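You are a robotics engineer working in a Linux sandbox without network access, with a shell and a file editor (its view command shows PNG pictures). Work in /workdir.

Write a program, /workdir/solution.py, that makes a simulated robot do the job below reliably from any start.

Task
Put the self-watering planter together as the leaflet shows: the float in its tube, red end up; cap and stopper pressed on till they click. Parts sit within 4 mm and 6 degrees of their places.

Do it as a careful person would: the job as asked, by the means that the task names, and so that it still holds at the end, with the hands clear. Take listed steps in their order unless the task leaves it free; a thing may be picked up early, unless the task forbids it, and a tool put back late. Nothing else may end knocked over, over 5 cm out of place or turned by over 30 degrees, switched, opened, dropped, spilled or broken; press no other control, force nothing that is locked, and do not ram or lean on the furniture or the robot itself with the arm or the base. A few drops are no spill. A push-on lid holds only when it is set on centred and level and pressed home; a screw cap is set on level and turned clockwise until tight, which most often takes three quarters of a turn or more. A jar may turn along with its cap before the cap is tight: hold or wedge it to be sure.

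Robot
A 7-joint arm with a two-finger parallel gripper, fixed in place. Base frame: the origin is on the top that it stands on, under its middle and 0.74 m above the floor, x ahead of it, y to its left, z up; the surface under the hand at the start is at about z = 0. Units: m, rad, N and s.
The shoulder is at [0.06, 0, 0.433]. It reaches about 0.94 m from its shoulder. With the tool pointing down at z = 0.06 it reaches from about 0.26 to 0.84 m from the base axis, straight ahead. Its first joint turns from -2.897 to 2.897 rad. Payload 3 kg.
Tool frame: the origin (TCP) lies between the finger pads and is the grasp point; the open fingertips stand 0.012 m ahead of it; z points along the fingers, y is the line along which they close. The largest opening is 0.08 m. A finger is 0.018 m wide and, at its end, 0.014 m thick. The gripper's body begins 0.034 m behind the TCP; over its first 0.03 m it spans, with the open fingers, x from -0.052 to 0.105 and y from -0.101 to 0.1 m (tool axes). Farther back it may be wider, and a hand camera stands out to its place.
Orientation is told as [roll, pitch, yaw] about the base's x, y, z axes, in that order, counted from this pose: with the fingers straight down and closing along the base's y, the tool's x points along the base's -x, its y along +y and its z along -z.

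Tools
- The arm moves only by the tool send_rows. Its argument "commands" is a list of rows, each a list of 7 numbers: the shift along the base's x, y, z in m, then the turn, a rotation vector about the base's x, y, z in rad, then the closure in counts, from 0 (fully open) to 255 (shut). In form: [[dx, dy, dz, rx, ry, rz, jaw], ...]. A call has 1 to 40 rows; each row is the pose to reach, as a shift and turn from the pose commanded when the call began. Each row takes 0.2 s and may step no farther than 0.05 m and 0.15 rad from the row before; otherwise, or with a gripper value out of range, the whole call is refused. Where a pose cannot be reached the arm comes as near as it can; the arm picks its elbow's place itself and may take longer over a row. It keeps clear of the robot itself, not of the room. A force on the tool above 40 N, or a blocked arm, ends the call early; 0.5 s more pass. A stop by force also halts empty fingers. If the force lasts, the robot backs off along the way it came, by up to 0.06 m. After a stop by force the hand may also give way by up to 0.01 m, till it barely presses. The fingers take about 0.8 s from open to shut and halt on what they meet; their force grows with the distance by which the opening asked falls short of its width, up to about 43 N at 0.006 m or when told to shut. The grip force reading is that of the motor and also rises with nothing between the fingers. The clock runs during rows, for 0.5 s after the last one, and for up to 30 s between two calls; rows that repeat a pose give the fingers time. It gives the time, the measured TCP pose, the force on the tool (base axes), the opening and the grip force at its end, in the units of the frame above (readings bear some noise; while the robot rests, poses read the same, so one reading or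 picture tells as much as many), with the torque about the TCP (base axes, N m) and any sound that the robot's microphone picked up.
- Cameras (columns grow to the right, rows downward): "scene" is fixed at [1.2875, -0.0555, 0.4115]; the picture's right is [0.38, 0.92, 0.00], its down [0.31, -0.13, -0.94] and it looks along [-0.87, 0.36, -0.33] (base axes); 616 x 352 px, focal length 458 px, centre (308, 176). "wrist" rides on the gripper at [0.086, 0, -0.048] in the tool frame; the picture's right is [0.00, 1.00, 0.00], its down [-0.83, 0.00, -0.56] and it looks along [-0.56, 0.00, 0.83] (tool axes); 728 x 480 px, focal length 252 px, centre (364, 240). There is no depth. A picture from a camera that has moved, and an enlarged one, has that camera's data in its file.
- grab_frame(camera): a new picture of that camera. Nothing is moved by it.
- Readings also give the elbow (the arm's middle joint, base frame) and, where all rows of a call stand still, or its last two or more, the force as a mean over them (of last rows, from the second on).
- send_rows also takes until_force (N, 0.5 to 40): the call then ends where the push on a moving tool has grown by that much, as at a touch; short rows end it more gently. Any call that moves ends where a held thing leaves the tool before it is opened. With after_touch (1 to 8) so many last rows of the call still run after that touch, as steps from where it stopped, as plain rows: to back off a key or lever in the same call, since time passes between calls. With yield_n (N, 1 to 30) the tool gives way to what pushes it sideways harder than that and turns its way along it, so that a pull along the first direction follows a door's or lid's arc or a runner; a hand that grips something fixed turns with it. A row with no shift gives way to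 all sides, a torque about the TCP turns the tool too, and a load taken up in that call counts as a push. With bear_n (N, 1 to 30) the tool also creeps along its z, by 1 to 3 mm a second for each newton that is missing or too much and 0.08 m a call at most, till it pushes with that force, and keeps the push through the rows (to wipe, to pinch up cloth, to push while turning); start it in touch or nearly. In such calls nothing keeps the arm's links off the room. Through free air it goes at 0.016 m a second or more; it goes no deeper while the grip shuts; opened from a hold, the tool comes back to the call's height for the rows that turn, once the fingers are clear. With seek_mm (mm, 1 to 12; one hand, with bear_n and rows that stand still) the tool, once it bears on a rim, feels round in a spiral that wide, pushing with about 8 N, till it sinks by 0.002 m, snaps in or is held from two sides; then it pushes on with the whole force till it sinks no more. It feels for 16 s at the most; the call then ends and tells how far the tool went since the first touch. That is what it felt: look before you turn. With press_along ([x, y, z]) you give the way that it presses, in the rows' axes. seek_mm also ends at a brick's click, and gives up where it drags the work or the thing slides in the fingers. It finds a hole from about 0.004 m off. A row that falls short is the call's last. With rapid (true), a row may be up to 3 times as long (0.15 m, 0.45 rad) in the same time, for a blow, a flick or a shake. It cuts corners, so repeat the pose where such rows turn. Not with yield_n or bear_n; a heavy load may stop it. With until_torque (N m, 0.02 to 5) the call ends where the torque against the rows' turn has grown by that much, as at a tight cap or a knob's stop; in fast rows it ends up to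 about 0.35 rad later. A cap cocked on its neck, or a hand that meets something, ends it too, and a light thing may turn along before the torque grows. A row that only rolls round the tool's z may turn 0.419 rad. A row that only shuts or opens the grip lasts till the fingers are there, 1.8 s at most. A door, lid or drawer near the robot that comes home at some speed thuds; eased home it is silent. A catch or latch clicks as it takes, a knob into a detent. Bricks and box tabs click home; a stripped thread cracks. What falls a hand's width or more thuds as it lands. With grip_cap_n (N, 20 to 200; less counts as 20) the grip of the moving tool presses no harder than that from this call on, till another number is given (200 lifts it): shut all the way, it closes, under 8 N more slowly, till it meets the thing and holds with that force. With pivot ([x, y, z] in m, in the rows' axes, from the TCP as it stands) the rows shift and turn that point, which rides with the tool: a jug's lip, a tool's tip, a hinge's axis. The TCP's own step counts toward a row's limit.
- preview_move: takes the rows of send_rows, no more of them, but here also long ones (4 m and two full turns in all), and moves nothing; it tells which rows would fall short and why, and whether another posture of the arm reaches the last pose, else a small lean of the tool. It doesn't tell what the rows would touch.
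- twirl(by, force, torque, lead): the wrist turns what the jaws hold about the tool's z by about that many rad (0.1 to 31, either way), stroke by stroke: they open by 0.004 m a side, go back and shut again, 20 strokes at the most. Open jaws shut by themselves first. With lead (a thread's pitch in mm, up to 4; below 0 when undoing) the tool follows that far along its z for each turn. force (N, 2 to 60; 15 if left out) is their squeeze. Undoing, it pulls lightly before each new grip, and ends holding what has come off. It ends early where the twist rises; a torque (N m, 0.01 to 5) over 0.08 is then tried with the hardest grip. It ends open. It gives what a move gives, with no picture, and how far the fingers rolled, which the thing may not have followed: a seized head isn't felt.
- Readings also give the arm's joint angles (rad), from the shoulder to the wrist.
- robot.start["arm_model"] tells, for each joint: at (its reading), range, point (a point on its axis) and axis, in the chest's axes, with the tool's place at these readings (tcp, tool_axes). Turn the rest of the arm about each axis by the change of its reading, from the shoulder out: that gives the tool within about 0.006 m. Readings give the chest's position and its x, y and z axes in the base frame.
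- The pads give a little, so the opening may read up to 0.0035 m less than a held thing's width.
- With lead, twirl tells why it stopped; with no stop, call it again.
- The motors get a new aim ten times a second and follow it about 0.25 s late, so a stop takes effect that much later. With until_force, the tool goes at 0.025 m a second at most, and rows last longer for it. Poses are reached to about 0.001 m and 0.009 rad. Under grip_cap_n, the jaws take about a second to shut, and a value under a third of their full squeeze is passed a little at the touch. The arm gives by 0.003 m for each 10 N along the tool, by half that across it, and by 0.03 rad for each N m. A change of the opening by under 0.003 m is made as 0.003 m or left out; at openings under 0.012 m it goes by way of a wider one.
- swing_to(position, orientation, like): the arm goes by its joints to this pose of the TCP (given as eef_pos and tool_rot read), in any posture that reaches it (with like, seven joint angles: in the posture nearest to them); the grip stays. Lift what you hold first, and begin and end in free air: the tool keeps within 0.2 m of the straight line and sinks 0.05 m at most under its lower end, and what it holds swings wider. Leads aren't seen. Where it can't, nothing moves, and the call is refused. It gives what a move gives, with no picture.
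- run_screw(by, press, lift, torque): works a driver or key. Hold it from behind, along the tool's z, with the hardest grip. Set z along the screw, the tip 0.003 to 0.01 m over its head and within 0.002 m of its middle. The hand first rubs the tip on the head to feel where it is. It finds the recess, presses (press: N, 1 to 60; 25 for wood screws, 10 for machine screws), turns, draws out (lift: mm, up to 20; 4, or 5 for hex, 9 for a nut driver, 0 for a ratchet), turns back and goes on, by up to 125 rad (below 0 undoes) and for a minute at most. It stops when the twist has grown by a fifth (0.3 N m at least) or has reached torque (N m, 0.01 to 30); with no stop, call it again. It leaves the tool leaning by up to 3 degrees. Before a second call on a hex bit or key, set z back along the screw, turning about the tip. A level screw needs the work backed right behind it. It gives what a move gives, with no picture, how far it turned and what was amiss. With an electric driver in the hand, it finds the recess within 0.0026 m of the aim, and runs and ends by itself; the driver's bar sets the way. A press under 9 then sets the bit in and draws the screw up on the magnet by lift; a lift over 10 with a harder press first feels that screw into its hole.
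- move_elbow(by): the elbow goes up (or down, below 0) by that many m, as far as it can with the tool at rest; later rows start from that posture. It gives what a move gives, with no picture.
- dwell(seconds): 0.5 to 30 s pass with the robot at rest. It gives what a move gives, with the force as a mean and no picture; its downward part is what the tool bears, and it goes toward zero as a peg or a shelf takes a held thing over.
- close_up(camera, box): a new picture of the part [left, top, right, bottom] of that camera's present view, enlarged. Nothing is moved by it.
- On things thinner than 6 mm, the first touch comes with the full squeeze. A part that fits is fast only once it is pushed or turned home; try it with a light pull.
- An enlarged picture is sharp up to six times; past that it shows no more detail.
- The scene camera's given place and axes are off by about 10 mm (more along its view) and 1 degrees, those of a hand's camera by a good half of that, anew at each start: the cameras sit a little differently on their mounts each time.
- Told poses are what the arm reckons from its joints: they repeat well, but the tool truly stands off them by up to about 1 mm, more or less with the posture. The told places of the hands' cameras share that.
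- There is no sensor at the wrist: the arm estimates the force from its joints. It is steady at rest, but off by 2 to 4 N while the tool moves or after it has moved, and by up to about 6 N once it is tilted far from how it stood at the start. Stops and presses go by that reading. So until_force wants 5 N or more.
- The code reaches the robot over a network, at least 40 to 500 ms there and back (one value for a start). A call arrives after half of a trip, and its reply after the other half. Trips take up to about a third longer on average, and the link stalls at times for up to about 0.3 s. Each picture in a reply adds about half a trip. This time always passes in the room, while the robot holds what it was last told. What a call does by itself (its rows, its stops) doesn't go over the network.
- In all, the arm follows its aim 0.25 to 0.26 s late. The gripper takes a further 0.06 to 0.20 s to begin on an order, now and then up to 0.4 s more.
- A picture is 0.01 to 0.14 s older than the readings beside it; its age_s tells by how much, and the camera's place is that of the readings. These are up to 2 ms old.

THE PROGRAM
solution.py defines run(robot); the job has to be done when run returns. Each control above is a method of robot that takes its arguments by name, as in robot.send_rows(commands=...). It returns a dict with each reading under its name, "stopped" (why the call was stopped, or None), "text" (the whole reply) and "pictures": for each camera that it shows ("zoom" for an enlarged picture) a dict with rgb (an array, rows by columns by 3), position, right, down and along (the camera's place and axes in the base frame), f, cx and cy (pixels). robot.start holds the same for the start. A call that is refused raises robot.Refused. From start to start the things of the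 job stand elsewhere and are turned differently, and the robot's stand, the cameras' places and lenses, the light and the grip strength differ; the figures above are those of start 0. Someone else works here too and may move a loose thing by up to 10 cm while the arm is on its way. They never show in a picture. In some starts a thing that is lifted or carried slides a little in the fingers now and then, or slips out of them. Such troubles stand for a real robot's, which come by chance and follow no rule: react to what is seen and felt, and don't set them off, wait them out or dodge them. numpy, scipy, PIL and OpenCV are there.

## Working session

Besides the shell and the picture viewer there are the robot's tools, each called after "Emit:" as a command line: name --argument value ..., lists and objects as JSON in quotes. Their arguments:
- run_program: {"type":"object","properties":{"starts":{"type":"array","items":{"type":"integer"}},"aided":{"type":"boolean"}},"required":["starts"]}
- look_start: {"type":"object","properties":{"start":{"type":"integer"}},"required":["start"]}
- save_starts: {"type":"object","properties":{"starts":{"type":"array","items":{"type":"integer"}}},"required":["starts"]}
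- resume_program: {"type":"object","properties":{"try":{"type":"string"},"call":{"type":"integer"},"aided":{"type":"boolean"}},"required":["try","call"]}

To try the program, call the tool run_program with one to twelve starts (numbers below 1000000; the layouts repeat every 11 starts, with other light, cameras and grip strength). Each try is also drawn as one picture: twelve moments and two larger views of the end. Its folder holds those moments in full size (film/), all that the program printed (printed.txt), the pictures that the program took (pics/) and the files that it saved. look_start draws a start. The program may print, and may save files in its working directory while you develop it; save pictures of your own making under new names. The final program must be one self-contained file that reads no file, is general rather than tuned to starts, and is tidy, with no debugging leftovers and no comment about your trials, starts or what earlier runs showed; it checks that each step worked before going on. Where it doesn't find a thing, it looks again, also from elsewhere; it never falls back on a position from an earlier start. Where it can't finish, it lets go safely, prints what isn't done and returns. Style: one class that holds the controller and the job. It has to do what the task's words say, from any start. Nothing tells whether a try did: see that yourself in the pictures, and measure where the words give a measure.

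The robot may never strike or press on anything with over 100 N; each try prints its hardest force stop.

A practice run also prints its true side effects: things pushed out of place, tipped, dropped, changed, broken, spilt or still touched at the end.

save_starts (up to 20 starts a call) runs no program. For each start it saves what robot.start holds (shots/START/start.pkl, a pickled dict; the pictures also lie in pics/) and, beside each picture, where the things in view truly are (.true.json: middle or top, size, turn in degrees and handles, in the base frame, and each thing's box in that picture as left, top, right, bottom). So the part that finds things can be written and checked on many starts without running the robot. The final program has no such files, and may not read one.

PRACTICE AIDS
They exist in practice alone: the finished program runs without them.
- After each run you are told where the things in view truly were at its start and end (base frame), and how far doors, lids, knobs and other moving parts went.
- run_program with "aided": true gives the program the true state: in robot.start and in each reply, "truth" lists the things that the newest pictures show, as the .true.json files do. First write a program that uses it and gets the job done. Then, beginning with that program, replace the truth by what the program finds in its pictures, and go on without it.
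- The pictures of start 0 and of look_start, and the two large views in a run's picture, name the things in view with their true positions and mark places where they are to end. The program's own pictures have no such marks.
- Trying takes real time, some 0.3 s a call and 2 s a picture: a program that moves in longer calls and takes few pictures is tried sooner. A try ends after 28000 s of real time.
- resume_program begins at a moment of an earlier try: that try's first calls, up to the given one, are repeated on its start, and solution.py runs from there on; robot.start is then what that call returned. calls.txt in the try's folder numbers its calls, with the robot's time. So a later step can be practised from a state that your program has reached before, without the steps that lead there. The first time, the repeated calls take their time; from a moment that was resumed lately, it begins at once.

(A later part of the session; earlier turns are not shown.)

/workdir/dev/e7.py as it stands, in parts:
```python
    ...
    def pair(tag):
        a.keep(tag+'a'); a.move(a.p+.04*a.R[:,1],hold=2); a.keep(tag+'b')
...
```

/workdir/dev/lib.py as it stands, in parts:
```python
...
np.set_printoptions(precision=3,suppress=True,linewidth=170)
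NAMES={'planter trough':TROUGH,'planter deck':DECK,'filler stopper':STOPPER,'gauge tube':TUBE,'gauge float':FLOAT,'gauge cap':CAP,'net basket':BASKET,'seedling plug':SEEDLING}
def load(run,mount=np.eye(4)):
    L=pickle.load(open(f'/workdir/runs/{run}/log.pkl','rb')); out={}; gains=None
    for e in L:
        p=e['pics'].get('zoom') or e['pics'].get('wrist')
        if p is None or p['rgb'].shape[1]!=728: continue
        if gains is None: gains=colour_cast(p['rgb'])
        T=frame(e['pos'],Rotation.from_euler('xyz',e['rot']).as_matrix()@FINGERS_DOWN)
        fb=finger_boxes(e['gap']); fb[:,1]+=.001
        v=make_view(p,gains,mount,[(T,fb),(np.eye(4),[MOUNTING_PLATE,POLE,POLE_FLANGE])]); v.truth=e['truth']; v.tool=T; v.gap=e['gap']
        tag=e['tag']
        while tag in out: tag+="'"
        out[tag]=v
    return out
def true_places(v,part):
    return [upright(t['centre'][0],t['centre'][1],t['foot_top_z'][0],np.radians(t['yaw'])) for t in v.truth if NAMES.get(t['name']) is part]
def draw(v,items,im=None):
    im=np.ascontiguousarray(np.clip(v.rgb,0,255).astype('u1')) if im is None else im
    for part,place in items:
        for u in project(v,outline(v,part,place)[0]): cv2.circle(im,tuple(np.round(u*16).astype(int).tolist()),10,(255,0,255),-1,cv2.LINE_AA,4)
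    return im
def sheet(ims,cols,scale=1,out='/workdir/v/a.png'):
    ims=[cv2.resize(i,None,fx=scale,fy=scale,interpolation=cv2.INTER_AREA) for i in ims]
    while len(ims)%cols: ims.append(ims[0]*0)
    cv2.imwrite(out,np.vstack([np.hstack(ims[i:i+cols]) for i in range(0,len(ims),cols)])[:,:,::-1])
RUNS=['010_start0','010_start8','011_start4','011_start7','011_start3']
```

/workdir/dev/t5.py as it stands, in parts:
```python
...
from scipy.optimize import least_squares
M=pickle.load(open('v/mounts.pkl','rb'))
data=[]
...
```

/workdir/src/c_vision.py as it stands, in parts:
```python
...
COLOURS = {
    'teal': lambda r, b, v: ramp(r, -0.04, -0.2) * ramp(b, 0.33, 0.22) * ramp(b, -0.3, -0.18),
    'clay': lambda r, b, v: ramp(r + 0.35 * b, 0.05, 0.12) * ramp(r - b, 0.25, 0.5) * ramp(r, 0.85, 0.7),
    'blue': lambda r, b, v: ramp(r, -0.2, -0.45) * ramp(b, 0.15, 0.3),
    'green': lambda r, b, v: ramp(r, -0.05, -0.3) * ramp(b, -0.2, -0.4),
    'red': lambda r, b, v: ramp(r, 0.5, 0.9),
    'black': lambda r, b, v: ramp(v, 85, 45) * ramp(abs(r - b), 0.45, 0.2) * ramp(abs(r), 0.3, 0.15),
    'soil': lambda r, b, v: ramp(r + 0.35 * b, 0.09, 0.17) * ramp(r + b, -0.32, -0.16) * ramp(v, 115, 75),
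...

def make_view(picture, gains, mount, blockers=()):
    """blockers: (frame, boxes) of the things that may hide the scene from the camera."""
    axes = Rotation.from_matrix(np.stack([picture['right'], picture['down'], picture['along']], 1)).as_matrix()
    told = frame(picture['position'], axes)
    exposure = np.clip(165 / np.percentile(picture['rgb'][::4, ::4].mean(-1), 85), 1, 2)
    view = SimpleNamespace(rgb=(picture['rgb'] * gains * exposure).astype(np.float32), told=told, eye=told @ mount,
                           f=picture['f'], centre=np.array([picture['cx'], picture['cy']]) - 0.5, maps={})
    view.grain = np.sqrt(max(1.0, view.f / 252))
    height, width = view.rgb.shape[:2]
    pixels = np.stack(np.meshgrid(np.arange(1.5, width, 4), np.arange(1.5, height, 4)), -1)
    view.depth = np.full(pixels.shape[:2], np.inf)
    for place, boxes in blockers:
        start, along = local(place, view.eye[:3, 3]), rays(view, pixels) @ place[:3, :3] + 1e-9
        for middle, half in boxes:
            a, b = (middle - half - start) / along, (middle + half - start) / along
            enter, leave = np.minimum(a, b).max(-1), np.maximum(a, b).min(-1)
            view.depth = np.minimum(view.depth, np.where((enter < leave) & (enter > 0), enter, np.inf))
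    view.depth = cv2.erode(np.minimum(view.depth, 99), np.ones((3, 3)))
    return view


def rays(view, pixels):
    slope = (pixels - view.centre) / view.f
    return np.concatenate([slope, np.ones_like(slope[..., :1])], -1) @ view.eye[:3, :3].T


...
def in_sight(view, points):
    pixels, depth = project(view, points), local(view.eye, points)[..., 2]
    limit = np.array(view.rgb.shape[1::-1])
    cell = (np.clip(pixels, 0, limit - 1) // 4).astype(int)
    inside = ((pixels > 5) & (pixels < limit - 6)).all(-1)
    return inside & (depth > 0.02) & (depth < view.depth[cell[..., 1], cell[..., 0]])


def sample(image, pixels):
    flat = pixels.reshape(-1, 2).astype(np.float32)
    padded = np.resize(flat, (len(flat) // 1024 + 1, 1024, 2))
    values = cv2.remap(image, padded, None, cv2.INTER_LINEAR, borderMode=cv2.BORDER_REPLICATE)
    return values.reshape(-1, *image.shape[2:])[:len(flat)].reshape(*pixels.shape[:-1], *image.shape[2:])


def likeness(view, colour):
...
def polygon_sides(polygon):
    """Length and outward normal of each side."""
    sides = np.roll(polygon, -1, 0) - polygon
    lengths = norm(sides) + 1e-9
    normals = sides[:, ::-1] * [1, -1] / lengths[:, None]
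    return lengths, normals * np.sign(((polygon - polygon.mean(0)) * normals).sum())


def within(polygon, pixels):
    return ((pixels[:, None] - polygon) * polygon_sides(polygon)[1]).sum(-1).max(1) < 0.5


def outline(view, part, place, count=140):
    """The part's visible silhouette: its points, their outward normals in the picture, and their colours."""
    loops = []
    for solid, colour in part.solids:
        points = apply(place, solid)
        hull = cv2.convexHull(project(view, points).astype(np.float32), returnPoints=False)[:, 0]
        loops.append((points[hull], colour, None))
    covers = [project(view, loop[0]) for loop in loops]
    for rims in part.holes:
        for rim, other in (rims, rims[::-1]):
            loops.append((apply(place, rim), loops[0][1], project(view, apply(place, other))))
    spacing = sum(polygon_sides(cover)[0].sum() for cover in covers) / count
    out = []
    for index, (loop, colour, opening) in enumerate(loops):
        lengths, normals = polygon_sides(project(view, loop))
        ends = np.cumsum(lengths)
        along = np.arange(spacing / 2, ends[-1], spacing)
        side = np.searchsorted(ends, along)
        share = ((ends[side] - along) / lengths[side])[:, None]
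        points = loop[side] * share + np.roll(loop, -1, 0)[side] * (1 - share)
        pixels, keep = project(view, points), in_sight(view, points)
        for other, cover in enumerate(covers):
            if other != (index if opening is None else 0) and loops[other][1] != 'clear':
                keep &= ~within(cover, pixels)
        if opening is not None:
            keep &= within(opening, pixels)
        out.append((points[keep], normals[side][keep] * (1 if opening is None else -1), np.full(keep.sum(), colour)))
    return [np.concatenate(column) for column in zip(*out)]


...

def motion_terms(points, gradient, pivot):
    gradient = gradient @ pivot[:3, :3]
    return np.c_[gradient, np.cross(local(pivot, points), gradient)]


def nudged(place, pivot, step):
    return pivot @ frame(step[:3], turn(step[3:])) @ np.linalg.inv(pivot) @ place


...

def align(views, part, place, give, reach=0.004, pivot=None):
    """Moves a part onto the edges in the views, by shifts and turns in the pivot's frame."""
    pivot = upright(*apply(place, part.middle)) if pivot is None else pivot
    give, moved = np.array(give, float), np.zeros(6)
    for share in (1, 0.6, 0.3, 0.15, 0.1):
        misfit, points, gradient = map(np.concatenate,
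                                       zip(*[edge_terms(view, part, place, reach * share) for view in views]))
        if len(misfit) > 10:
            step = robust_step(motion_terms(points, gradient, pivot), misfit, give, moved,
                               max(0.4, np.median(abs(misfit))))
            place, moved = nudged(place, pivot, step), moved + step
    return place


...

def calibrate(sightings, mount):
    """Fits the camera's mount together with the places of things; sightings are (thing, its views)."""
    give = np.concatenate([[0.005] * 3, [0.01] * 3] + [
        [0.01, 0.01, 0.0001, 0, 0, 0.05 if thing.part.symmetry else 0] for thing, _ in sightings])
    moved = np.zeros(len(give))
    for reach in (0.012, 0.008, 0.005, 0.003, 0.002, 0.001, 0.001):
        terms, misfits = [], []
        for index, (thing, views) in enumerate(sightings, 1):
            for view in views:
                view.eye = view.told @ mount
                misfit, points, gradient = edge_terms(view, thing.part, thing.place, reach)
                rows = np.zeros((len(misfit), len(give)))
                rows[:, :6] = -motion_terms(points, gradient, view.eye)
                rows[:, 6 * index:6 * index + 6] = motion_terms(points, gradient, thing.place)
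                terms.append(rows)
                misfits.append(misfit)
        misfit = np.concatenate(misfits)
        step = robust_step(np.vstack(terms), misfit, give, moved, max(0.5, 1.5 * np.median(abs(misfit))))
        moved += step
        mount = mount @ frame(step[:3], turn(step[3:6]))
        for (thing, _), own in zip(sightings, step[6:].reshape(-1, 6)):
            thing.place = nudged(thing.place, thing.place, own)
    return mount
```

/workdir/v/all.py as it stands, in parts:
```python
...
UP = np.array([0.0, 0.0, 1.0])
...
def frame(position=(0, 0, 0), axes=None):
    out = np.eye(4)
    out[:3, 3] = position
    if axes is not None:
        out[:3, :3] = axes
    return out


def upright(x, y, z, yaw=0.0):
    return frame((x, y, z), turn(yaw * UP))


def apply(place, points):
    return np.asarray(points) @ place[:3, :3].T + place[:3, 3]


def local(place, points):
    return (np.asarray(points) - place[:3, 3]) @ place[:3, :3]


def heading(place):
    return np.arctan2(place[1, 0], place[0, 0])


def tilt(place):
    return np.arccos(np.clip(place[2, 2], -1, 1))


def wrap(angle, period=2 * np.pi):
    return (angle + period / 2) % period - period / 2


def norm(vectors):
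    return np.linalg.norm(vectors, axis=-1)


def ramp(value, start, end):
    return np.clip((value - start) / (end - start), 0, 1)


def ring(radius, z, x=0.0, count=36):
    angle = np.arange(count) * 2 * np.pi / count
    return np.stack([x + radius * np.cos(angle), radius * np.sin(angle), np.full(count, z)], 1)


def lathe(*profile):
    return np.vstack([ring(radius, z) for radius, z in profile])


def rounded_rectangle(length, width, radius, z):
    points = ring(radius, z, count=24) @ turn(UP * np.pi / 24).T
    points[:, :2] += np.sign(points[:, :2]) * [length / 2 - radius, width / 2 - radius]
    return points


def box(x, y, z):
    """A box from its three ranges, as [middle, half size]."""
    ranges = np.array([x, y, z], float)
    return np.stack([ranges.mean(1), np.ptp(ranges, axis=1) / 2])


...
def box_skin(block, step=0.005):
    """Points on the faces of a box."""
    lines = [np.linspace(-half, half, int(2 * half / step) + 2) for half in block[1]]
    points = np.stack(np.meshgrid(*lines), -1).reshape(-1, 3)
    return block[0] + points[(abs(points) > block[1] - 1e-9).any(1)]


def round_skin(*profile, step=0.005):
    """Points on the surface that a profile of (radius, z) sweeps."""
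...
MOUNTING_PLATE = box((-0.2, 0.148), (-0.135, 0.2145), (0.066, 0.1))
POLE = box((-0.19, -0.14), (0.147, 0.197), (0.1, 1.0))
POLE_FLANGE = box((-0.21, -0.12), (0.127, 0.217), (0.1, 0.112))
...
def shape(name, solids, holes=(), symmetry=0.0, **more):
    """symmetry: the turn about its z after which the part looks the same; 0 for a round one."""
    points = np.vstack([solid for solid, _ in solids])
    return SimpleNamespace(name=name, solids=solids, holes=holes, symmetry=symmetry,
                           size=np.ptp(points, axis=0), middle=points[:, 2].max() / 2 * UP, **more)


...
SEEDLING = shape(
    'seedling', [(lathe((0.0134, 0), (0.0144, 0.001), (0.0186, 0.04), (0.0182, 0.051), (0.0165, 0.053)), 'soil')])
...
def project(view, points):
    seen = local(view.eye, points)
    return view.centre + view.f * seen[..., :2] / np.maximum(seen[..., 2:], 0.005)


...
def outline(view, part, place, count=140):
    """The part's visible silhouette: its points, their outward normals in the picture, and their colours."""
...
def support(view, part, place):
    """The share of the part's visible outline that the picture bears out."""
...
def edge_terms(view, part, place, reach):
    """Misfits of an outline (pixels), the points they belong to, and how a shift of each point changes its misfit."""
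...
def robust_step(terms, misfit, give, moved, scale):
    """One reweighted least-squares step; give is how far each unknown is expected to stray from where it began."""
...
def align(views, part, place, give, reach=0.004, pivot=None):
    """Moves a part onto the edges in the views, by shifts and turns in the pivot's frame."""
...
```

View /workdir/v/a.png

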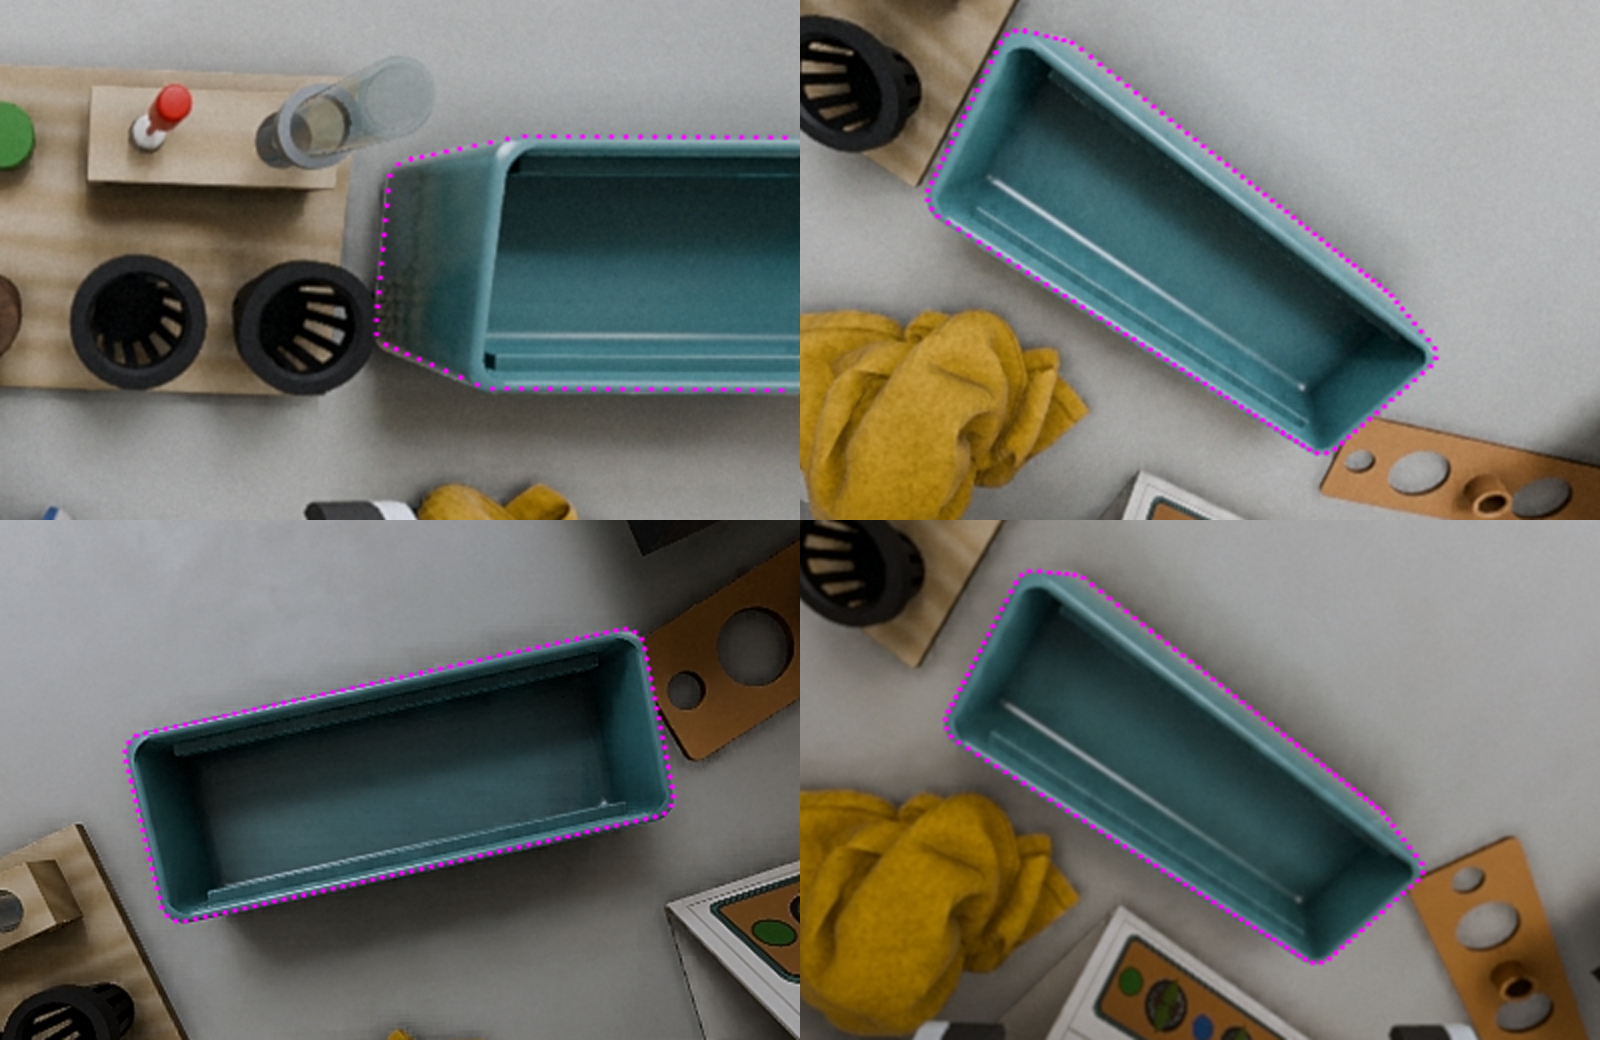

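```bash
cd /workdir && cat > dev/t6.py <<'EOF'
from lib import *
M=pickle.load(open('v/mounts.pkl','rb'))
def crop(v,part,pl,size=.11,px=400):
    c=apply(pl,[0,0,.06]); u=project(v,c); h=v.f*size/local(v.eye,c)[2]/2
    k=px/(2*h); A=np.array([[k,0,px/2-k*u[0]],[0,k,px/2-k*u[1]]])
    im=cv2.warpAffine(np.clip(v.rgb*1.3,0,255).astype('u1'),A,(px,px),flags=cv2.INTER_CUBIC)
    for q in project(v,outline(v,part,pl)[0]): cv2.circle(im,tuple(np.round((A@np.r_[q,1])*16).astype(int).tolist()),14,(255,0,255),-1,cv2.LINE_AA,4)
    return im
def leaf(side,p):
    y0,z0,y1,z1,w,m,cup,sag=p
    t=np.array([0,.12,.25,.4,.6,.8,1]); ww=w*np.array([0,.55,.88,1,.82,.42,0])
    return np.array([[s*b,side*(y0+a*(y1-y0)),z0+a*(z1-z0)+cup*b/w+sag*4*a*(1-a)] for a,b in zip(t,ww) for s in(-1,1)])
def model(p): return shape('s',SEEDLING.solids[:1]+[(leaf(s,p),'green') for s in(-1,1)],symmetry=np.pi)
data=[]
for run in RUNS:
    V=load(run,M[run]); vs=[V[t] for t in('ov2a','ov2b','board0','board1','tr1','tr2')]
    for pl in true_places(V['ov2a'],SEEDLING): data.append([align(vs,shape('x',SEEDLING.solids[:1]),pl,(.003,.003,0,0,0,0),.003),vs])
p=np.array([.002,.08,.034,.093,.011,0,0.001,.001])
for it in range(8):
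    part=model(p); rows=[];mis=[]
    for pl,vs in data:
        for v in vs:
            m,pts,g=edge_terms(v,part,pl,.004 if it<4 else .002)
            L=local(pl,pts); k=L[:,2]>.065
            if k.sum()<3: continue
            m,g,L=m[k],g[k],L[k]
            def sup(q): return np.where(L[:,1]>0,(apply(pl,leaf(1,q))@g.T).max(0),(apply(pl,leaf(-1,q))@g.T).max(0))
            s0=sup(p); rows.append(np.stack([(sup(p+1e-4*e)-s0)/1e-4 for e in np.eye(8)],1)); mis.append(m)
    mis=np.concatenate(mis); p=p+robust_step(np.vstack(rows),mis,np.array([.002]*8),np.zeros(8),.5)
print((p*1e3).round(1),np.median(abs(mis)).round(2))
part=model(p)
print([' '.join('%2d'%(99*support(v,part,pl)) for v in vs) for pl,vs in data])
sheet([crop(data[k][1][j],part,data[k][0]) for k in(0,1) for j in(0,2,3)]+[crop(data[k][1][j],part,data[k][0]) for k,j in((2,2),(3,3))],4)
EOF
python3 dev/t6.py 2>&1 | grep -v Warn
```

```text
[ -0.3  78.4  32.2  89.6   9.8   0.  -10.2  16.4] 0.5
['67 60 42 56 73 47', '70 63 60 53 50  0', '79 79 62 75 50  0', '76 77 59 61 36  0', '48 47 47 58 55 55', '67 64 64 51 33 62', '82 81 61 60 57  0', '75 66 60 54 44  0', '53 50 18 48 48  0', '54 47 54 41 35  0']
```

View /workdir/v/a.png

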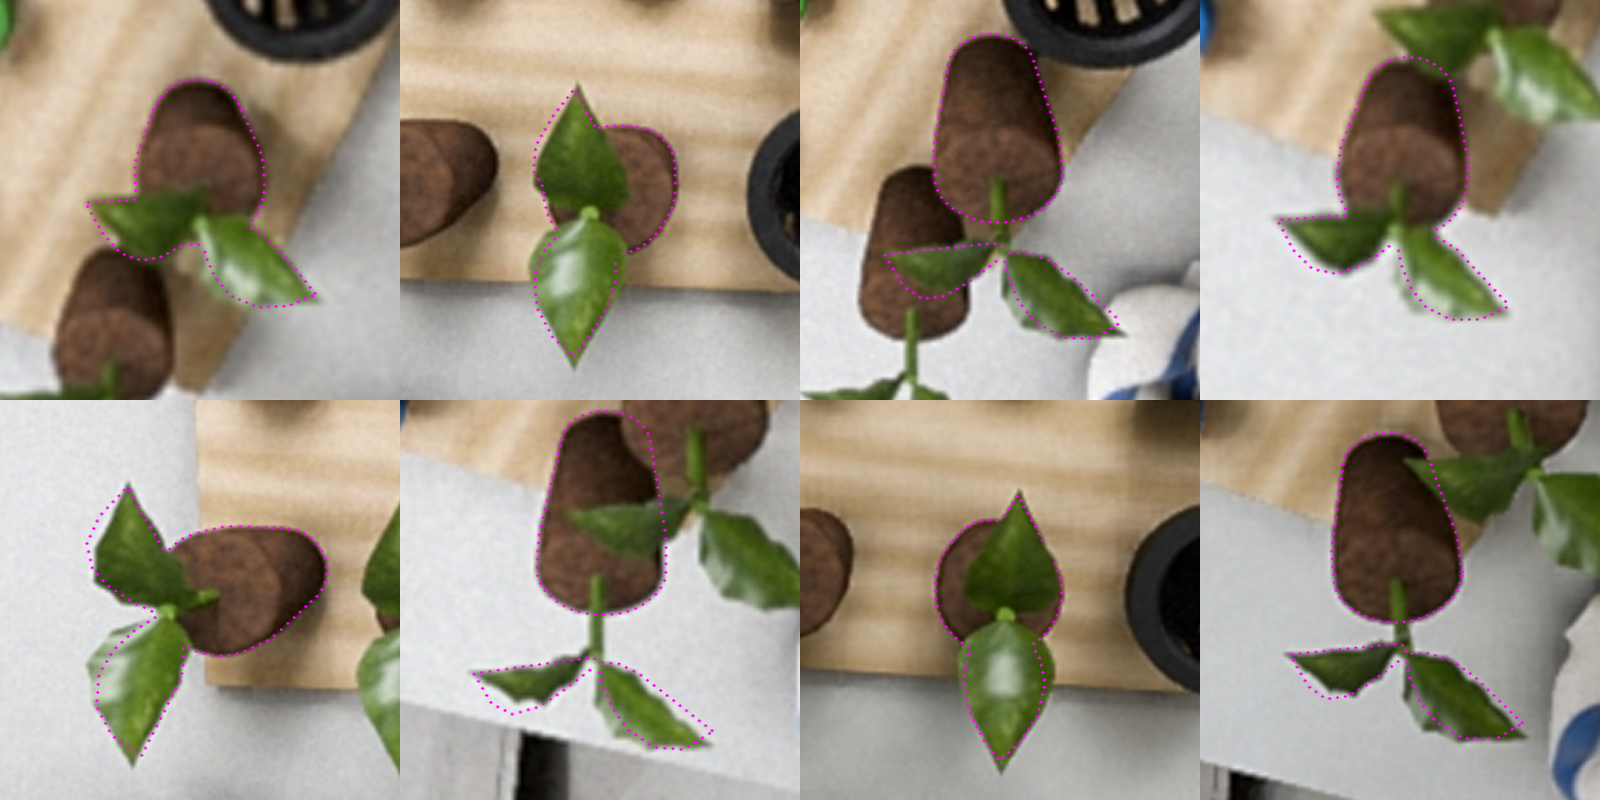

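```bash
cd /workdir && cat > src/b_parts.py <<'EOF'


# ---------------------------------------------------------------- the parts
# A part's own frame has its origin under the middle of its foot.

BASKET_HOLES = (0.056, -0.056)
GAUGE_HOLE = 0.108
FLOAT_SOCKET = np.array([-0.03, -0.045, 0.009])
TUBE_SOCKET = np.array([-0.09, -0.045, 0.009])


def shape(name, solids, holes=(), symmetry=0.0, sunk=False):
    """How a part looks: convex solids with their colours, and the rims of holes through the first of them.

    symmetry is the turn about z after which it looks the same (0: round); walls hide the near edges of a sunk one.
    """
    points = np.vstack([solid for solid, _ in solids])
    return SimpleNamespace(name=name, solids=solids, holes=holes, symmetry=symmetry, sunk=sunk, colour=solids[0][1],
                           size=np.ptp(solids[0][0], axis=0), middle=points[:, 2].max() / 2 * UP)


def part(looks, skin, seated=None, **handling):
    """skin: points on its surface; seated: how it looks once it is built in.

    handling: width between the pads, level of the fingertips over its foot, and the leans of the hand, the best first.
    """
    low, high = skin.min(0), skin.max(0)
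    return SimpleNamespace(**vars(looks), skin=skin, bounds=np.array([[low + high, high - low]]) / 2,
                           seated=seated or looks, **handling)


def leaf(side):
    stations = zip((0, 0.12, 0.25, 0.4, 0.6, 0.8, 1), (0, 0.55, 0.88, 1, 0.82, 0.42, 0))
    return np.array([[edge * 0.011 * width, side * (0.001 + 0.033 * t), 0.079 + 0.026 * t - 0.015 * t * t]
                     for t, width in stations for edge in (-1, 1)])


def make_parts():
    gentle = (0.0, -0.12, 0.12, -0.22, 0.22, -0.32, 0.32, -0.42, 0.42, 0.55, -0.5, 0.68)
    walls = box_skin(box((-0.135, 0.135), (-0.05, 0.05), (0.02, 0.07)), 0.004)
    walls = np.vstack([walls[(abs(walls[:, :2]) > [0.134, 0.049]).any(1)], walls * [0.963, 0.9, 1]])
    walls = walls[(abs(walls[:, :2]) > [0.129, 0.044]).any(1) & (walls[:, 2] > 0.03)]
    trough = part(shape('trough', [(np.vstack([rounded_rectangle(0.264, 0.097, 0.011, 0.001),
                                               rounded_rectangle(0.2698, 0.098, 0.011, 0.0685),
                                               rounded_rectangle(0.267, 0.095, 0.01, 0.07)]), 'teal')],
                        symmetry=np.pi), walls)

    board_top = box_skin(box((-0.135, 0.135), (-0.08, 0.08), (0.009, 0.009)), 0.008)
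    board = part(shape('board', [(np.vstack([rounded_rectangle(0.27, 0.16, 0.001, z) for z in (0, 0.009)]), 'wood')],
                       symmetry=np.pi),
                 np.vstack([board_top, box_skin(box((-0.113, -0.01), (-0.065, -0.025), (0.009, 0.035)))]))

    plate = [(np.vstack([rounded_rectangle(0.2553, 0.0853, 0.007, z) for z in (0, 0.005)]), 'clay'),
             (lathe((0.0152, 0.005), (0.0152, 0.024)), 'clay')]
    bores = list(zip((*BASKET_HOLES, GAUGE_HOLE), (0.025, 0.025, 0.0123)))
    holes = [(ring(radius, 0, x), ring(radius, 0.005, x)) for x, radius in bores]
    top = box_skin(box((-0.128, 0.128), (-0.043, 0.043), (0.005, 0.005)))
    for x, radius in bores:
        top = top[norm(top[:, :2] - [x, 0]) > radius]
    deck = part(shape('deck', plate, holes, 2 * np.pi),
                np.vstack([top, round_skin((0.0152, 0.005), (0.0152, 0.024), (0.011, 0.024))]),
                shape('deck', plate, holes, 2 * np.pi, sunk=True), width=0.0304, tips=0.0075, leans=gentle)

    head = (lathe((0.0143, 0.009), (0.0153, 0.01), (0.0153, 0.0228), (0.0141, 0.024)), 'blue')
    stopper = part(shape('stopper', [head, (lathe((0.0096, 0), (0.0096, 0.009)), 'blue')]),
                   round_skin((0.0096, 0), (0.0153, 0.009), (0.0153, 0.024), (0, 0.024)), shape('stopper', [head]),
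                   width=0.0306, tips=0.0105, leans=gentle)

    collar = (lathe((0.0155, 0.053), (0.0155, 0.057)), 'smoke')
    tube = part(shape('tube', [collar, (lathe((0.01125, 0), (0.01125, 0.104)), 'clear')]),
                np.vstack([round_skin((0.01125, 0), (0.01125, 0.104)), ring(0.0155, 0.057)]),
                shape('tube', [collar, (lathe((0.01125, 0.057), (0.01125, 0.104)), 'clear')]),
                width=0.0225, tips=0.079, leans=gentle)

    knob = (lathe((0.005, 0.0685), (0.006, 0.0695), (0.006, 0.086), (0.0045, 0.088)), 'red')
    float_ = part(shape('float', [knob, (lathe((0.002, 0.036), (0.002, 0.0685)), 'red'),
                                  (lathe((0.007, 0), (0.007, 0.035)), 'clear')]),
                  round_skin((0.007, 0), (0.007, 0.036), (0.002, 0.038), (0.002, 0.066), (0.006, 0.0685),
                             (0.006, 0.088), (0, 0.088)),
                  shape('float', [(knob[0], 'pink')]), width=0.012, tips=0.072, leans=gentle)

    cap = part(shape('cap', [(lathe((0.015, 0), (0.015, 0.013), (0.014, 0.014)), 'green')]),
               round_skin((0.015, 0), (0.015, 0.014), (0, 0.014)), width=0.03, tips=0.003, leans=gentle)

    rim = (lathe((0.029, 0.035), (0.029, 0.046)), 'black')
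    basket = part(shape('basket', [rim, (lathe((0.0188, 0), (0.0223, 0.035)), 'black')]),
                  round_skin((0.0188, 0), (0.0223, 0.035), (0.029, 0.035), (0.029, 0.046), (0.021, 0.046)),
                  shape('basket', [rim]), width=0.058, tips=0.038, leans=gentle)

    leaves = [(leaf(side), 'green') for side in (-1, 1)]
    crown = ((0.0186, 0.042), (0.0182, 0.051), (0.0165, 0.053))
    seedling = part(shape('seedling', [(lathe((0.0134, 0), (0.0144, 0.001), *crown), 'soil')] + leaves, symmetry=np.pi),
                    np.vstack([round_skin((0.0144, 0), *crown, (0.002, 0.053), (0.002, 0.078)),
                               box_skin(box((-0.012, 0.012), (-0.034, 0.034), (0.08, 0.095)))]),
                    shape('seedling', [(lathe(*crown), 'soil')] + leaves, symmetry=np.pi),
                    width=0.0365, tips=0.035, leans=(0.75, 0.82, 0.9))
    return trough, board, deck, stopper, tube, float_, cap, basket, seedling


TROUGH, BOARD, DECK, STOPPER, TUBE, FLOAT, CAP, BASKET, SEEDLING = make_parts()
EOF
python3 - <<'EOF'
s=open('src/c_vision.py').read()
s=s.replace("""    'blue':""","""    'wood': lambda r, b, v: ramp(r - b, 0.08, 0.2) * ramp(r, 0.3, 0.24) * ramp(r, -0.04, 0.02),
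    'blue':""",1)
s=s.replace("""    'black':""","""    'pink': lambda r, b, v: ramp(r + b, 0.08, 0.25),
    'black':""",1)
a=s.index("def make_view"); b=s.index("def rays")
s=s[:a]+'''def make_view(picture, gains, mount):
    """A picture with its camera; told is the camera's given frame, eye the corrected one."""
    axes = np.stack([picture['right'], picture['down'], picture['along']], 1)
    told = frame(picture['position'], Rotation.from_matrix(axes).as_matrix())
    exposure = np.clip(165 / np.percentile(picture['rgb'][::4, ::4].mean(-1), 85), 1, 2)
    height, width = picture['rgb'].shape[:2]
    return SimpleNamespace(rgb=(picture['rgb'] * gains * exposure).astype(np.float32), told=told, eye=told @ mount,
                           f=picture['f'], centre=np.array([picture['cx'], picture['cy']]) - 0.5, maps={},
                           grain=np.sqrt(max(1.0, picture['f'] / 252)), depth=np.full((height // 4, width // 4), 9.0))


def screened(view, bodies):
    """The view, knowing what the bodies (frame, boxes) hide from it."""
    rows, columns = view.depth.shape
    directions = rays(view, np.stack(np.meshgrid(np.arange(columns), np.arange(rows)), -1) * 4 + 1.5)
    depth = np.full(view.depth.shape, 9.0)
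    for place, boxes in bodies:
        start, along = local(place, view.eye[:3, 3]), directions @ place[:3, :3] + 1e-9
        for middle, half in boxes:
            a, b = (middle - half - start) / along, (middle + half - start) / along
            enter, leave = np.minimum(a, b).max(-1), np.maximum(a, b).min(-1)
            depth = np.minimum(depth, np.where((enter < leave) & (enter > 0), enter, 9.0))
    return SimpleNamespace(**{**vars(view), 'depth': np.minimum(view.depth, cv2.erode(depth, np.ones((3, 3))))})


'''+s[b:]
a=s.index("def outline"); b=s.index("def motion_terms")
s=s[:a]+'''def outline(view, looks, place, count=140):
    """A silhouette as far as it is in sight: its points, their outward normals in the picture and their colours."""
    loops = []
    for solid, colour in looks.solids:
        points = apply(place, solid)
        hull = cv2.convexHull(project(view, points).astype(np.float32), returnPoints=False)[:, 0]
        loops.append((points[hull], colour, None))
    covers = [project(view, loop[0]) for loop in loops]
    for rims in looks.holes:
        for rim, other in (rims, rims[::-1]):
            loops.append((apply(place, rim), looks.colour, project(view, apply(place, other))))
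    spacing = sum(polygon_sides(cover)[0].sum() for cover in covers) / count
    out = []
    for index, (loop, colour, opening) in enumerate(loops):
        lengths, normals = polygon_sides(project(view, loop))
        ends = np.cumsum(lengths)
        along = np.arange(spacing / 2, ends[-1], spacing)
        side = np.searchsorted(ends, along)
        share = ((ends[side] - along) / lengths[side])[:, None]
        points, normals = loop[side] * share + np.roll(loop, -1, 0)[side] * (1 - share), normals[side]
        pixels, keep = project(view, points), np.ones(len(side), bool)
        for other, cover in enumerate(covers):
            if other != (index if opening is None else 0) and loops[other][1] != 'clear':
                keep &= ~within(cover, pixels)
        if opening is not None:
            keep, normals = keep & within(opening, pixels), -normals
        if looks.sunk and index == 0:
            keep &= ((project(view, points + 0.007 * UP) - pixels) * normals).sum(1) > 0
        out.append((points[keep], normals[keep], np.full(keep.sum(), colour)))
    points, normals, colours = (np.concatenate(column) for column in zip(*out))
    seen = in_sight(view, points)
    return SimpleNamespace(points=points[seen], normals=normals[seen], colours=colours[seen],
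                           share=seen.sum() / max(len(seen), 1))


def find_edges(view, line, reach):
    """How far (pixels) the picture's edge lies from each point of an outline, up to reach (m); nan where none shows."""
    unit = view.grain / 2
    steps = int(max(reach * view.f / np.median(local(view.eye, line.points)[:, 2]) / unit, 3)) + 6
    offsets = np.arange(-steps, steps + 1) * unit
    pixels = project(view, line.points)[:, None] + offsets[:, None] * line.normals[:, None]
    sideways = 3 * unit * line.normals[:, None, ::-1] * [1, -1]
    profile = sum(sample(view.rgb, pixels + k * sideways) for k in (-1, 0, 1)) / 3
    slope = norm(profile[:, 8:-4] - profile[:, 4:-8])
    change = np.ones_like(slope)
    for colour in set(line.colours) - {'clear'}:
        like = sample(likeness(view, colour), pixels[line.colours == colour])
        change[line.colours == colour] = (like[:, :-12] + like[:, 2:-10] - like[:, 12:] - like[:, 10:-2]) / 2
    offsets = offsets[6:-6]
    peak = np.zeros(slope.shape, bool)
    peak[:, 1:-1] = (slope[:, 1:-1] >= slope[:, :-2]) & (slope[:, 1:-1] > slope[:, 2:])
    merit = (peak & (change > 0.3) & (slope > 7)) * change * np.sqrt(slope) * (1 - 0.5 * abs(offsets) / offsets[-1])
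    rows, best = np.arange(len(slope)), np.clip(merit.argmax(1), 1, len(offsets) - 2)
    before, at, after = (slope[rows, best + k] for k in (-1, 0, 1))
    fine = 0.5 * (before - after) / np.minimum(before - 2 * at + after, -1e-6)
    return np.where(merit.max(1) > 0, offsets[best] + unit * fine, np.nan)


def support(view, looks, place):
    """The share of a silhouette that the picture bears out; it counts less where little of it is in sight."""
    line = outline(view, looks, place)
    own = line.colours == looks.colour
    if own.sum() < 12:
        return 0.0
    slack = max(view.grain, 0.001 * view.f / local(view.eye, place[:3, 3])[2])
    return np.mean(abs(find_edges(view, line, 0.0012)[own]) < slack) * min(1, line.share / 0.6)


def edge_terms(view, looks, place, reach):
    """Misfits of an outline, the points they belong to, and how a shift of each point changes its misfit."""
    line = outline(view, looks, place)
    if len(line.points) < 10:
        return np.zeros(0), np.zeros((0, 3)), np.zeros((0, 3))
    misfit = find_edges(view, line, reach)
    found = np.isfinite(misfit)
    seen, normals = local(view.eye, line.points[found]), line.normals[found]
    gradient = np.c_[normals, -(normals * seen[:, :2]).sum(1) / seen[:, 2]] * view.f / seen[:, 2:]
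    return misfit[found] / view.grain, line.points[found], gradient @ view.eye[:3, :3].T / view.grain


'''+s[b:]
a=s.index("def align"); b=s.index("def calibrate")
s=s[:a]+'''def align(views, looks, place, give, reach=0.004, pivot=None):
    """Moves a silhouette onto the edges in the views, by shifts and turns in the pivot's frame."""
    pivot = upright(*apply(place, looks.middle)) if pivot is None else pivot
    give, moved = np.array(give, float), np.zeros(6)
    for share in (1, 0.7, 0.4, 0.2, 0.1):
        terms = [edge_terms(view, looks, place, reach * share) for view in views]
        misfit, points, gradient = map(np.concatenate, zip(*terms))
        if len(misfit) > 10:
            step = robust_step(motion_terms(points, gradient, pivot), misfit, give, moved,
                               max(0.4, np.median(abs(misfit))))
            place, moved = nudged(place, pivot, step), moved + step
    return place


def contrast(view, looks, place, shifts=np.zeros((1, 3)), colours=None):
    """How much more a silhouette has its colours inside than outside, for each shift of it."""
    line = outline(view, looks, place, 60)
    margin = 0.8 * search_step(looks) * line.normals @ view.eye[:3, :2].T
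    total, seen = np.zeros(len(shifts)), np.zeros(len(shifts))
    for colour in set(line.colours) & (colours or COLOURS.keys()):
        like, own = likeness(view, colour), line.colours == colour
        points = shifts[:, None] + line.points[own]
        step = sample(like, project(view, points - margin[own])) - sample(like, project(view, points + margin[own]))
        visible = in_sight(view, points)
        total, seen = total + (step * visible).sum(1), seen + visible.sum(1)
    return total / np.maximum(seen, max(12, 0.6 * (line.colours == looks.colour).sum() / max(line.share, 0.01)))


def search_step(looks):
    return np.clip(np.sort(looks.size)[1] / 10, 0.002, 0.008)


def matches(view, looks, rests, near, radius):
    """The places whose silhouettes suit the picture's colours best; rests are the ways to lie at x = y = 0."""
    like, step = likeness(view, looks.colour), search_step(looks)
    line = np.arange(-radius, radius + step, step)
    grid = np.stack(np.meshgrid(near[0] + line, near[1] + line, [0.0]), -1).reshape(-1, 3)
    grid = grid[(abs(project(view, grid + rests[0][2, 3] * UP) - view.centre) < 1.3 * view.centre).all(1)]
    core = looks.solids[0][0]
    core = (0.8 * core + 0.2 * core.mean(0))[::len(core) // 12 + 1]
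    found = []
    for rest in rests:
        filled = sample(like, project(view, grid[:, None] + apply(rest, core))).mean(1)
        cells = grid[np.argsort(-filled)[:min((filled > 0.4).sum(), 5000)]]
        tiles = np.unique(cells // max(0.08, looks.size[0]), axis=0, return_inverse=True)[1].ravel()
        for tile in np.unique(tiles):
            group = cells[tiles == tile]
            scores = contrast(view, looks, frame(group.mean(0)) @ rest, group - group.mean(0), {looks.colour})
            found += [(scores[k], frame(group[k]) @ rest) for k in np.argsort(-scores)[:40] if scores[k] > 0.25]
    best = []
    for _, place in sorted(found, key=lambda entry: -entry[0]):
        if len(best) < 5 and all(norm(apply(place, core.mean(0)) - apply(other, core.mean(0))) > 6 * step
                                 for other in best):
            best.append(place)
    return best


def standing(looks, z):
    """The ways in which a part may stand on a level, as far as its first solid tells them apart."""
    oblong = looks.size[0] > 1.2 * looks.size[1]
    return [upright(0, 0, z, yaw) for yaw in (np.arange(24) * np.pi / 24 if oblong else [0])]


def detect(view, looks, rests, near, radius):
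    """(support, place) of whatever resembles a part, the best first."""
    found = []
    for place in matches(view, looks, rests, near, radius):
        give = (0.01, 0.01, 0.0005, 0, 0, 0.1 if looks.symmetry or tilt(place) > 0.5 else 0)
        step = np.pi / 12 if looks.colour == 'soil' else np.pi
        spins = [place @ upright(0, 0, 0, spin) for spin in np.arange(0, looks.symmetry or step, step)]
        spins = sorted(spins, key=lambda spun: -contrast(view, looks, spun)[0])[:2]
        fits = [align([view], looks, spun, give, max(0.004, 0.04 * looks.size[0])) for spun in spins]
        place = max(fits, key=lambda fit: contrast(view, looks, fit)[0])
        found.append((support(view, looks, place), place))
    return sorted(found, key=lambda entry: -entry[0])


'''+s[b:]
s+='''

def raised_points(first, second):
    """Points of textured things that stand above the table, from two views side by side."""
    greys = [np.clip(view.rgb.mean(-1), 0, 255).astype(np.uint8) for view in (first, second)]
    clear = [cv2.resize((view.depth > 8).astype(np.uint8), greys[0].shape[::-1]) for view in (first, second)]
    sift = cv2.SIFT_create(contrastThreshold=0.015, edgeThreshold=15)
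    (spots_a, marks_a), (spots_b, marks_b) = map(sift.detectAndCompute, greys, clear)
    if min(len(spots_a), len(spots_b)) < 2:
        return np.zeros((0, 3))
    pairs = [a for a, b in cv2.BFMatcher().knnMatch(marks_a, marks_b, k=2) if a.distance < 0.75 * b.distance]
    ray_a = rays(first, np.reshape([spots_a[pair.queryIdx].pt for pair in pairs], (-1, 2)))
    ray_b = rays(second, np.reshape([spots_b[pair.trainIdx].pt for pair in pairs], (-1, 2)))
    base, across = second.eye[:3, 3] - first.eye[:3, 3], np.cross(ray_a, ray_b)
    depth = (np.cross(base, ray_b) * across).sum(1) / (norm(across) ** 2 + 1e-12)
    miss = abs(across @ base) / (norm(across) + 1e-12)
    points = first.eye[:3, 3] + depth[:, None] * ray_a
    points = points[(depth > 0.1) & (depth < 0.7) & (miss < 0.006 * depth) & (points[:, 2] > 0.02)]
    return points[cKDTree(points).query_ball_point(points, 0.03, return_length=True) > 3]
'''
open('src/c_vision.py','w').write(s)
s=open('dev/lib.py').read()
s=s.replace("v=make_view(p,gains,mount,[(T,fb),(np.eye(4),[MOUNTING_PLATE,POLE,POLE_FLANGE])])","v=screened(make_view(p,gains,mount),[(T,fb),(np.eye(4),[MOUNTING_PLATE,POLE,POLE_FLANGE])])")
s=s.replace("outline(v,part,place)[0]","outline(v,part,place).points").replace("'seedling plug':SEEDLING","'seedling plug':SEEDLING,'seedling board':BOARD")
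open('dev/lib.py','w').write(s)
EOF
cat > dev/t3.py <<'EOF'
from lib import *
M=pickle.load(open('v/mounts.pkl','rb')); ims=[]
for run in RUNS:
    V=load(run,M[run]); print(run)
    for part in (TROUGH,DECK,BOARD,STOPPER,CAP,FLOAT,BASKET,SEEDLING,TUBE):
        line=[];t0=time.time()
        for tag in ('ov0a','ov1a','ov2a','board0','board1'):
            v=V[tag]; tp=true_places(v,part)
            if not tp or (part not in(TROUGH,DECK) and tag in('ov0a','ov1a')) or (part in(TROUGH,DECK) and tag[0]=='b'): continue
            z=0 if part.size[0]>.1 else .009
            near,rad=(v.eye[:3,3],.5) if part not in(TUBE,BOARD) else (true_places(v,FLOAT)[0][:3,3],.08)
            r=[e for e in detect(v,part,standing(part,z),near,rad) if e[0]>.3]
            line.append(' '.join('%d%s'%(s*99,('*' if d<.004 else '~') if (d:=min(norm(p[:2,3]-q[:2,3]) for q in tp))<.02 else '') +('!' if part.symmetry and d<.02 and abs(wrap(heading(p)-heading(tp[0]),part.symmetry))>.06 else '') for s,p in r[:4]))
        print('  ',part.name[:6].ljust(6),' | '.join(line),' %.1fs'%(time.time()-t0))
    P=np.vstack([raised_points(V[f'ov{k}a'],V[f'ov{k}b']) for k in range(3)])
    im=np.full((500,700,3),255,'u1')
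    for p in P: cv2.circle(im,(int((p[0]+.5)*500),int((.95-p[1])*500)),2,cv2.applyColorMap(np.uint8([[min(255,p[2]*800)]]),cv2.COLORMAP_JET)[0,0,::-1].tolist(),-1)
    for k in range(15): cv2.line(im,(k*50,0),(k*50,500),(200,200,200)); cv2.line(im,(0,k*50-25),(700,k*50-25),(200,200,200))
    ims.append(im)
sheet(ims,3,.8)
EOF
python3 dev/t3.py
```

```text
010_start0
   trough 98* 58 55 47 | 70* 43 38 36 | 48* 37 30 30  1.2s
   deck   91* 39 39 33 | 94* 52 44 43 |   1.7s
   board  76* 41 40 33 | 72* 35 32 | 74* 52 37 33  0.3s
   stoppe 93* 33 | 84* | 99*  0.3s
   cap    99* | 94* 45 37 33 | 63*  0.2s
   float  56* | 68* | 99*  0.5s
   basket 99* 99* | 99* 77* | 99* 93*  0.1s
   seedli 87*! 82*! | 94* 80* | 76*! 66*!  0.3s
   tube   99* | 51* | 91*  0.1s
010_start8
   trough 92* 55 49 38 | 83* 50 40 37 | 40* 35  1.1s
   deck   86* 41 | 95* 43 31 |   1.8s
   board  74* 43 31 | 72* 44 | 55 44~ 40  0.3s
   stoppe 99* 30 | 82* | 93*  0.2s
   cap    99* | 94* 52 41 36 | 91* 38  0.2s
   float  70* | 90* | 95*  0.5s
   basket 99* 99* | 97* 73* | 99* 90*  0.2s
   seedli 93* 90* | 79* | 95*! 79*!  0.3s
   tube   97* | 47~ |   0.1s
011_start4
   trough 96* 58 57 45 | 91* 55 43 41 |   1.0s
   deck   90* 42 33 | 96* 48 45 45 |   1.9s
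   board  76* 42 38 33 | 62* 36 33 30 | 67* 35 33 29  0.3s
   stoppe 94* 33 | 93* | 99*  0.2s
   cap    97* | 96* | 99*  0.2s
   float  97* | 81* | 71*  0.5s
   basket 99* 99* 30 | 99* 99* | 99* 99*  0.2s
   seedli 94*! 80*! | 94*! 82*! | 94*! 56*!  0.4s
   tube   93* | 94* | 92*  0.1s
011_start7
   trough 94* 55 53 41 | 60* 57 54 43 | 55* 44 36  1.1s
   deck   97* 57 51 39 | 96* 46 42 32 |   1.9s
   board  72* 37 32 32 | 63* 34 33 | 69* 50 38 33  0.3s
   stoppe 97* 31 | 97* | 99*  0.3s
   cap    99* | 91* 46 38 35 | 73*  0.2s
   float  74* | 95* | 97*  0.5s
   basket 99* 95* | 92* 88* | 99* 88*  0.2s
   seedli 93*! 86*! | 94*! 74* | 82*! 69*!  0.4s
   tube   95* | 58* | 96*  0.1s
011_start3
   trough 91* 57 55 39 | 73* 46 36 | 62* 49 38 35  1.1s
   deck   95* 39 33 30 | 97* 55 38 | 36  2.2s
   board  73* 36 33 33 | 63* | 65* 48 40  0.3s
   stoppe 99* | 97* | 99*  0.2s
   cap    99* | 99* | 68*  0.2s
   float  45* | 80* | 84*  0.5s
   basket 99* 91* 31 | 99* 88* | 97* 62*  0.2s
   seedli 81*! 71*! | 88*! 72* | 78*! 62*!  0.4s
   tube   97* | 53* | 92*  0.1s
```

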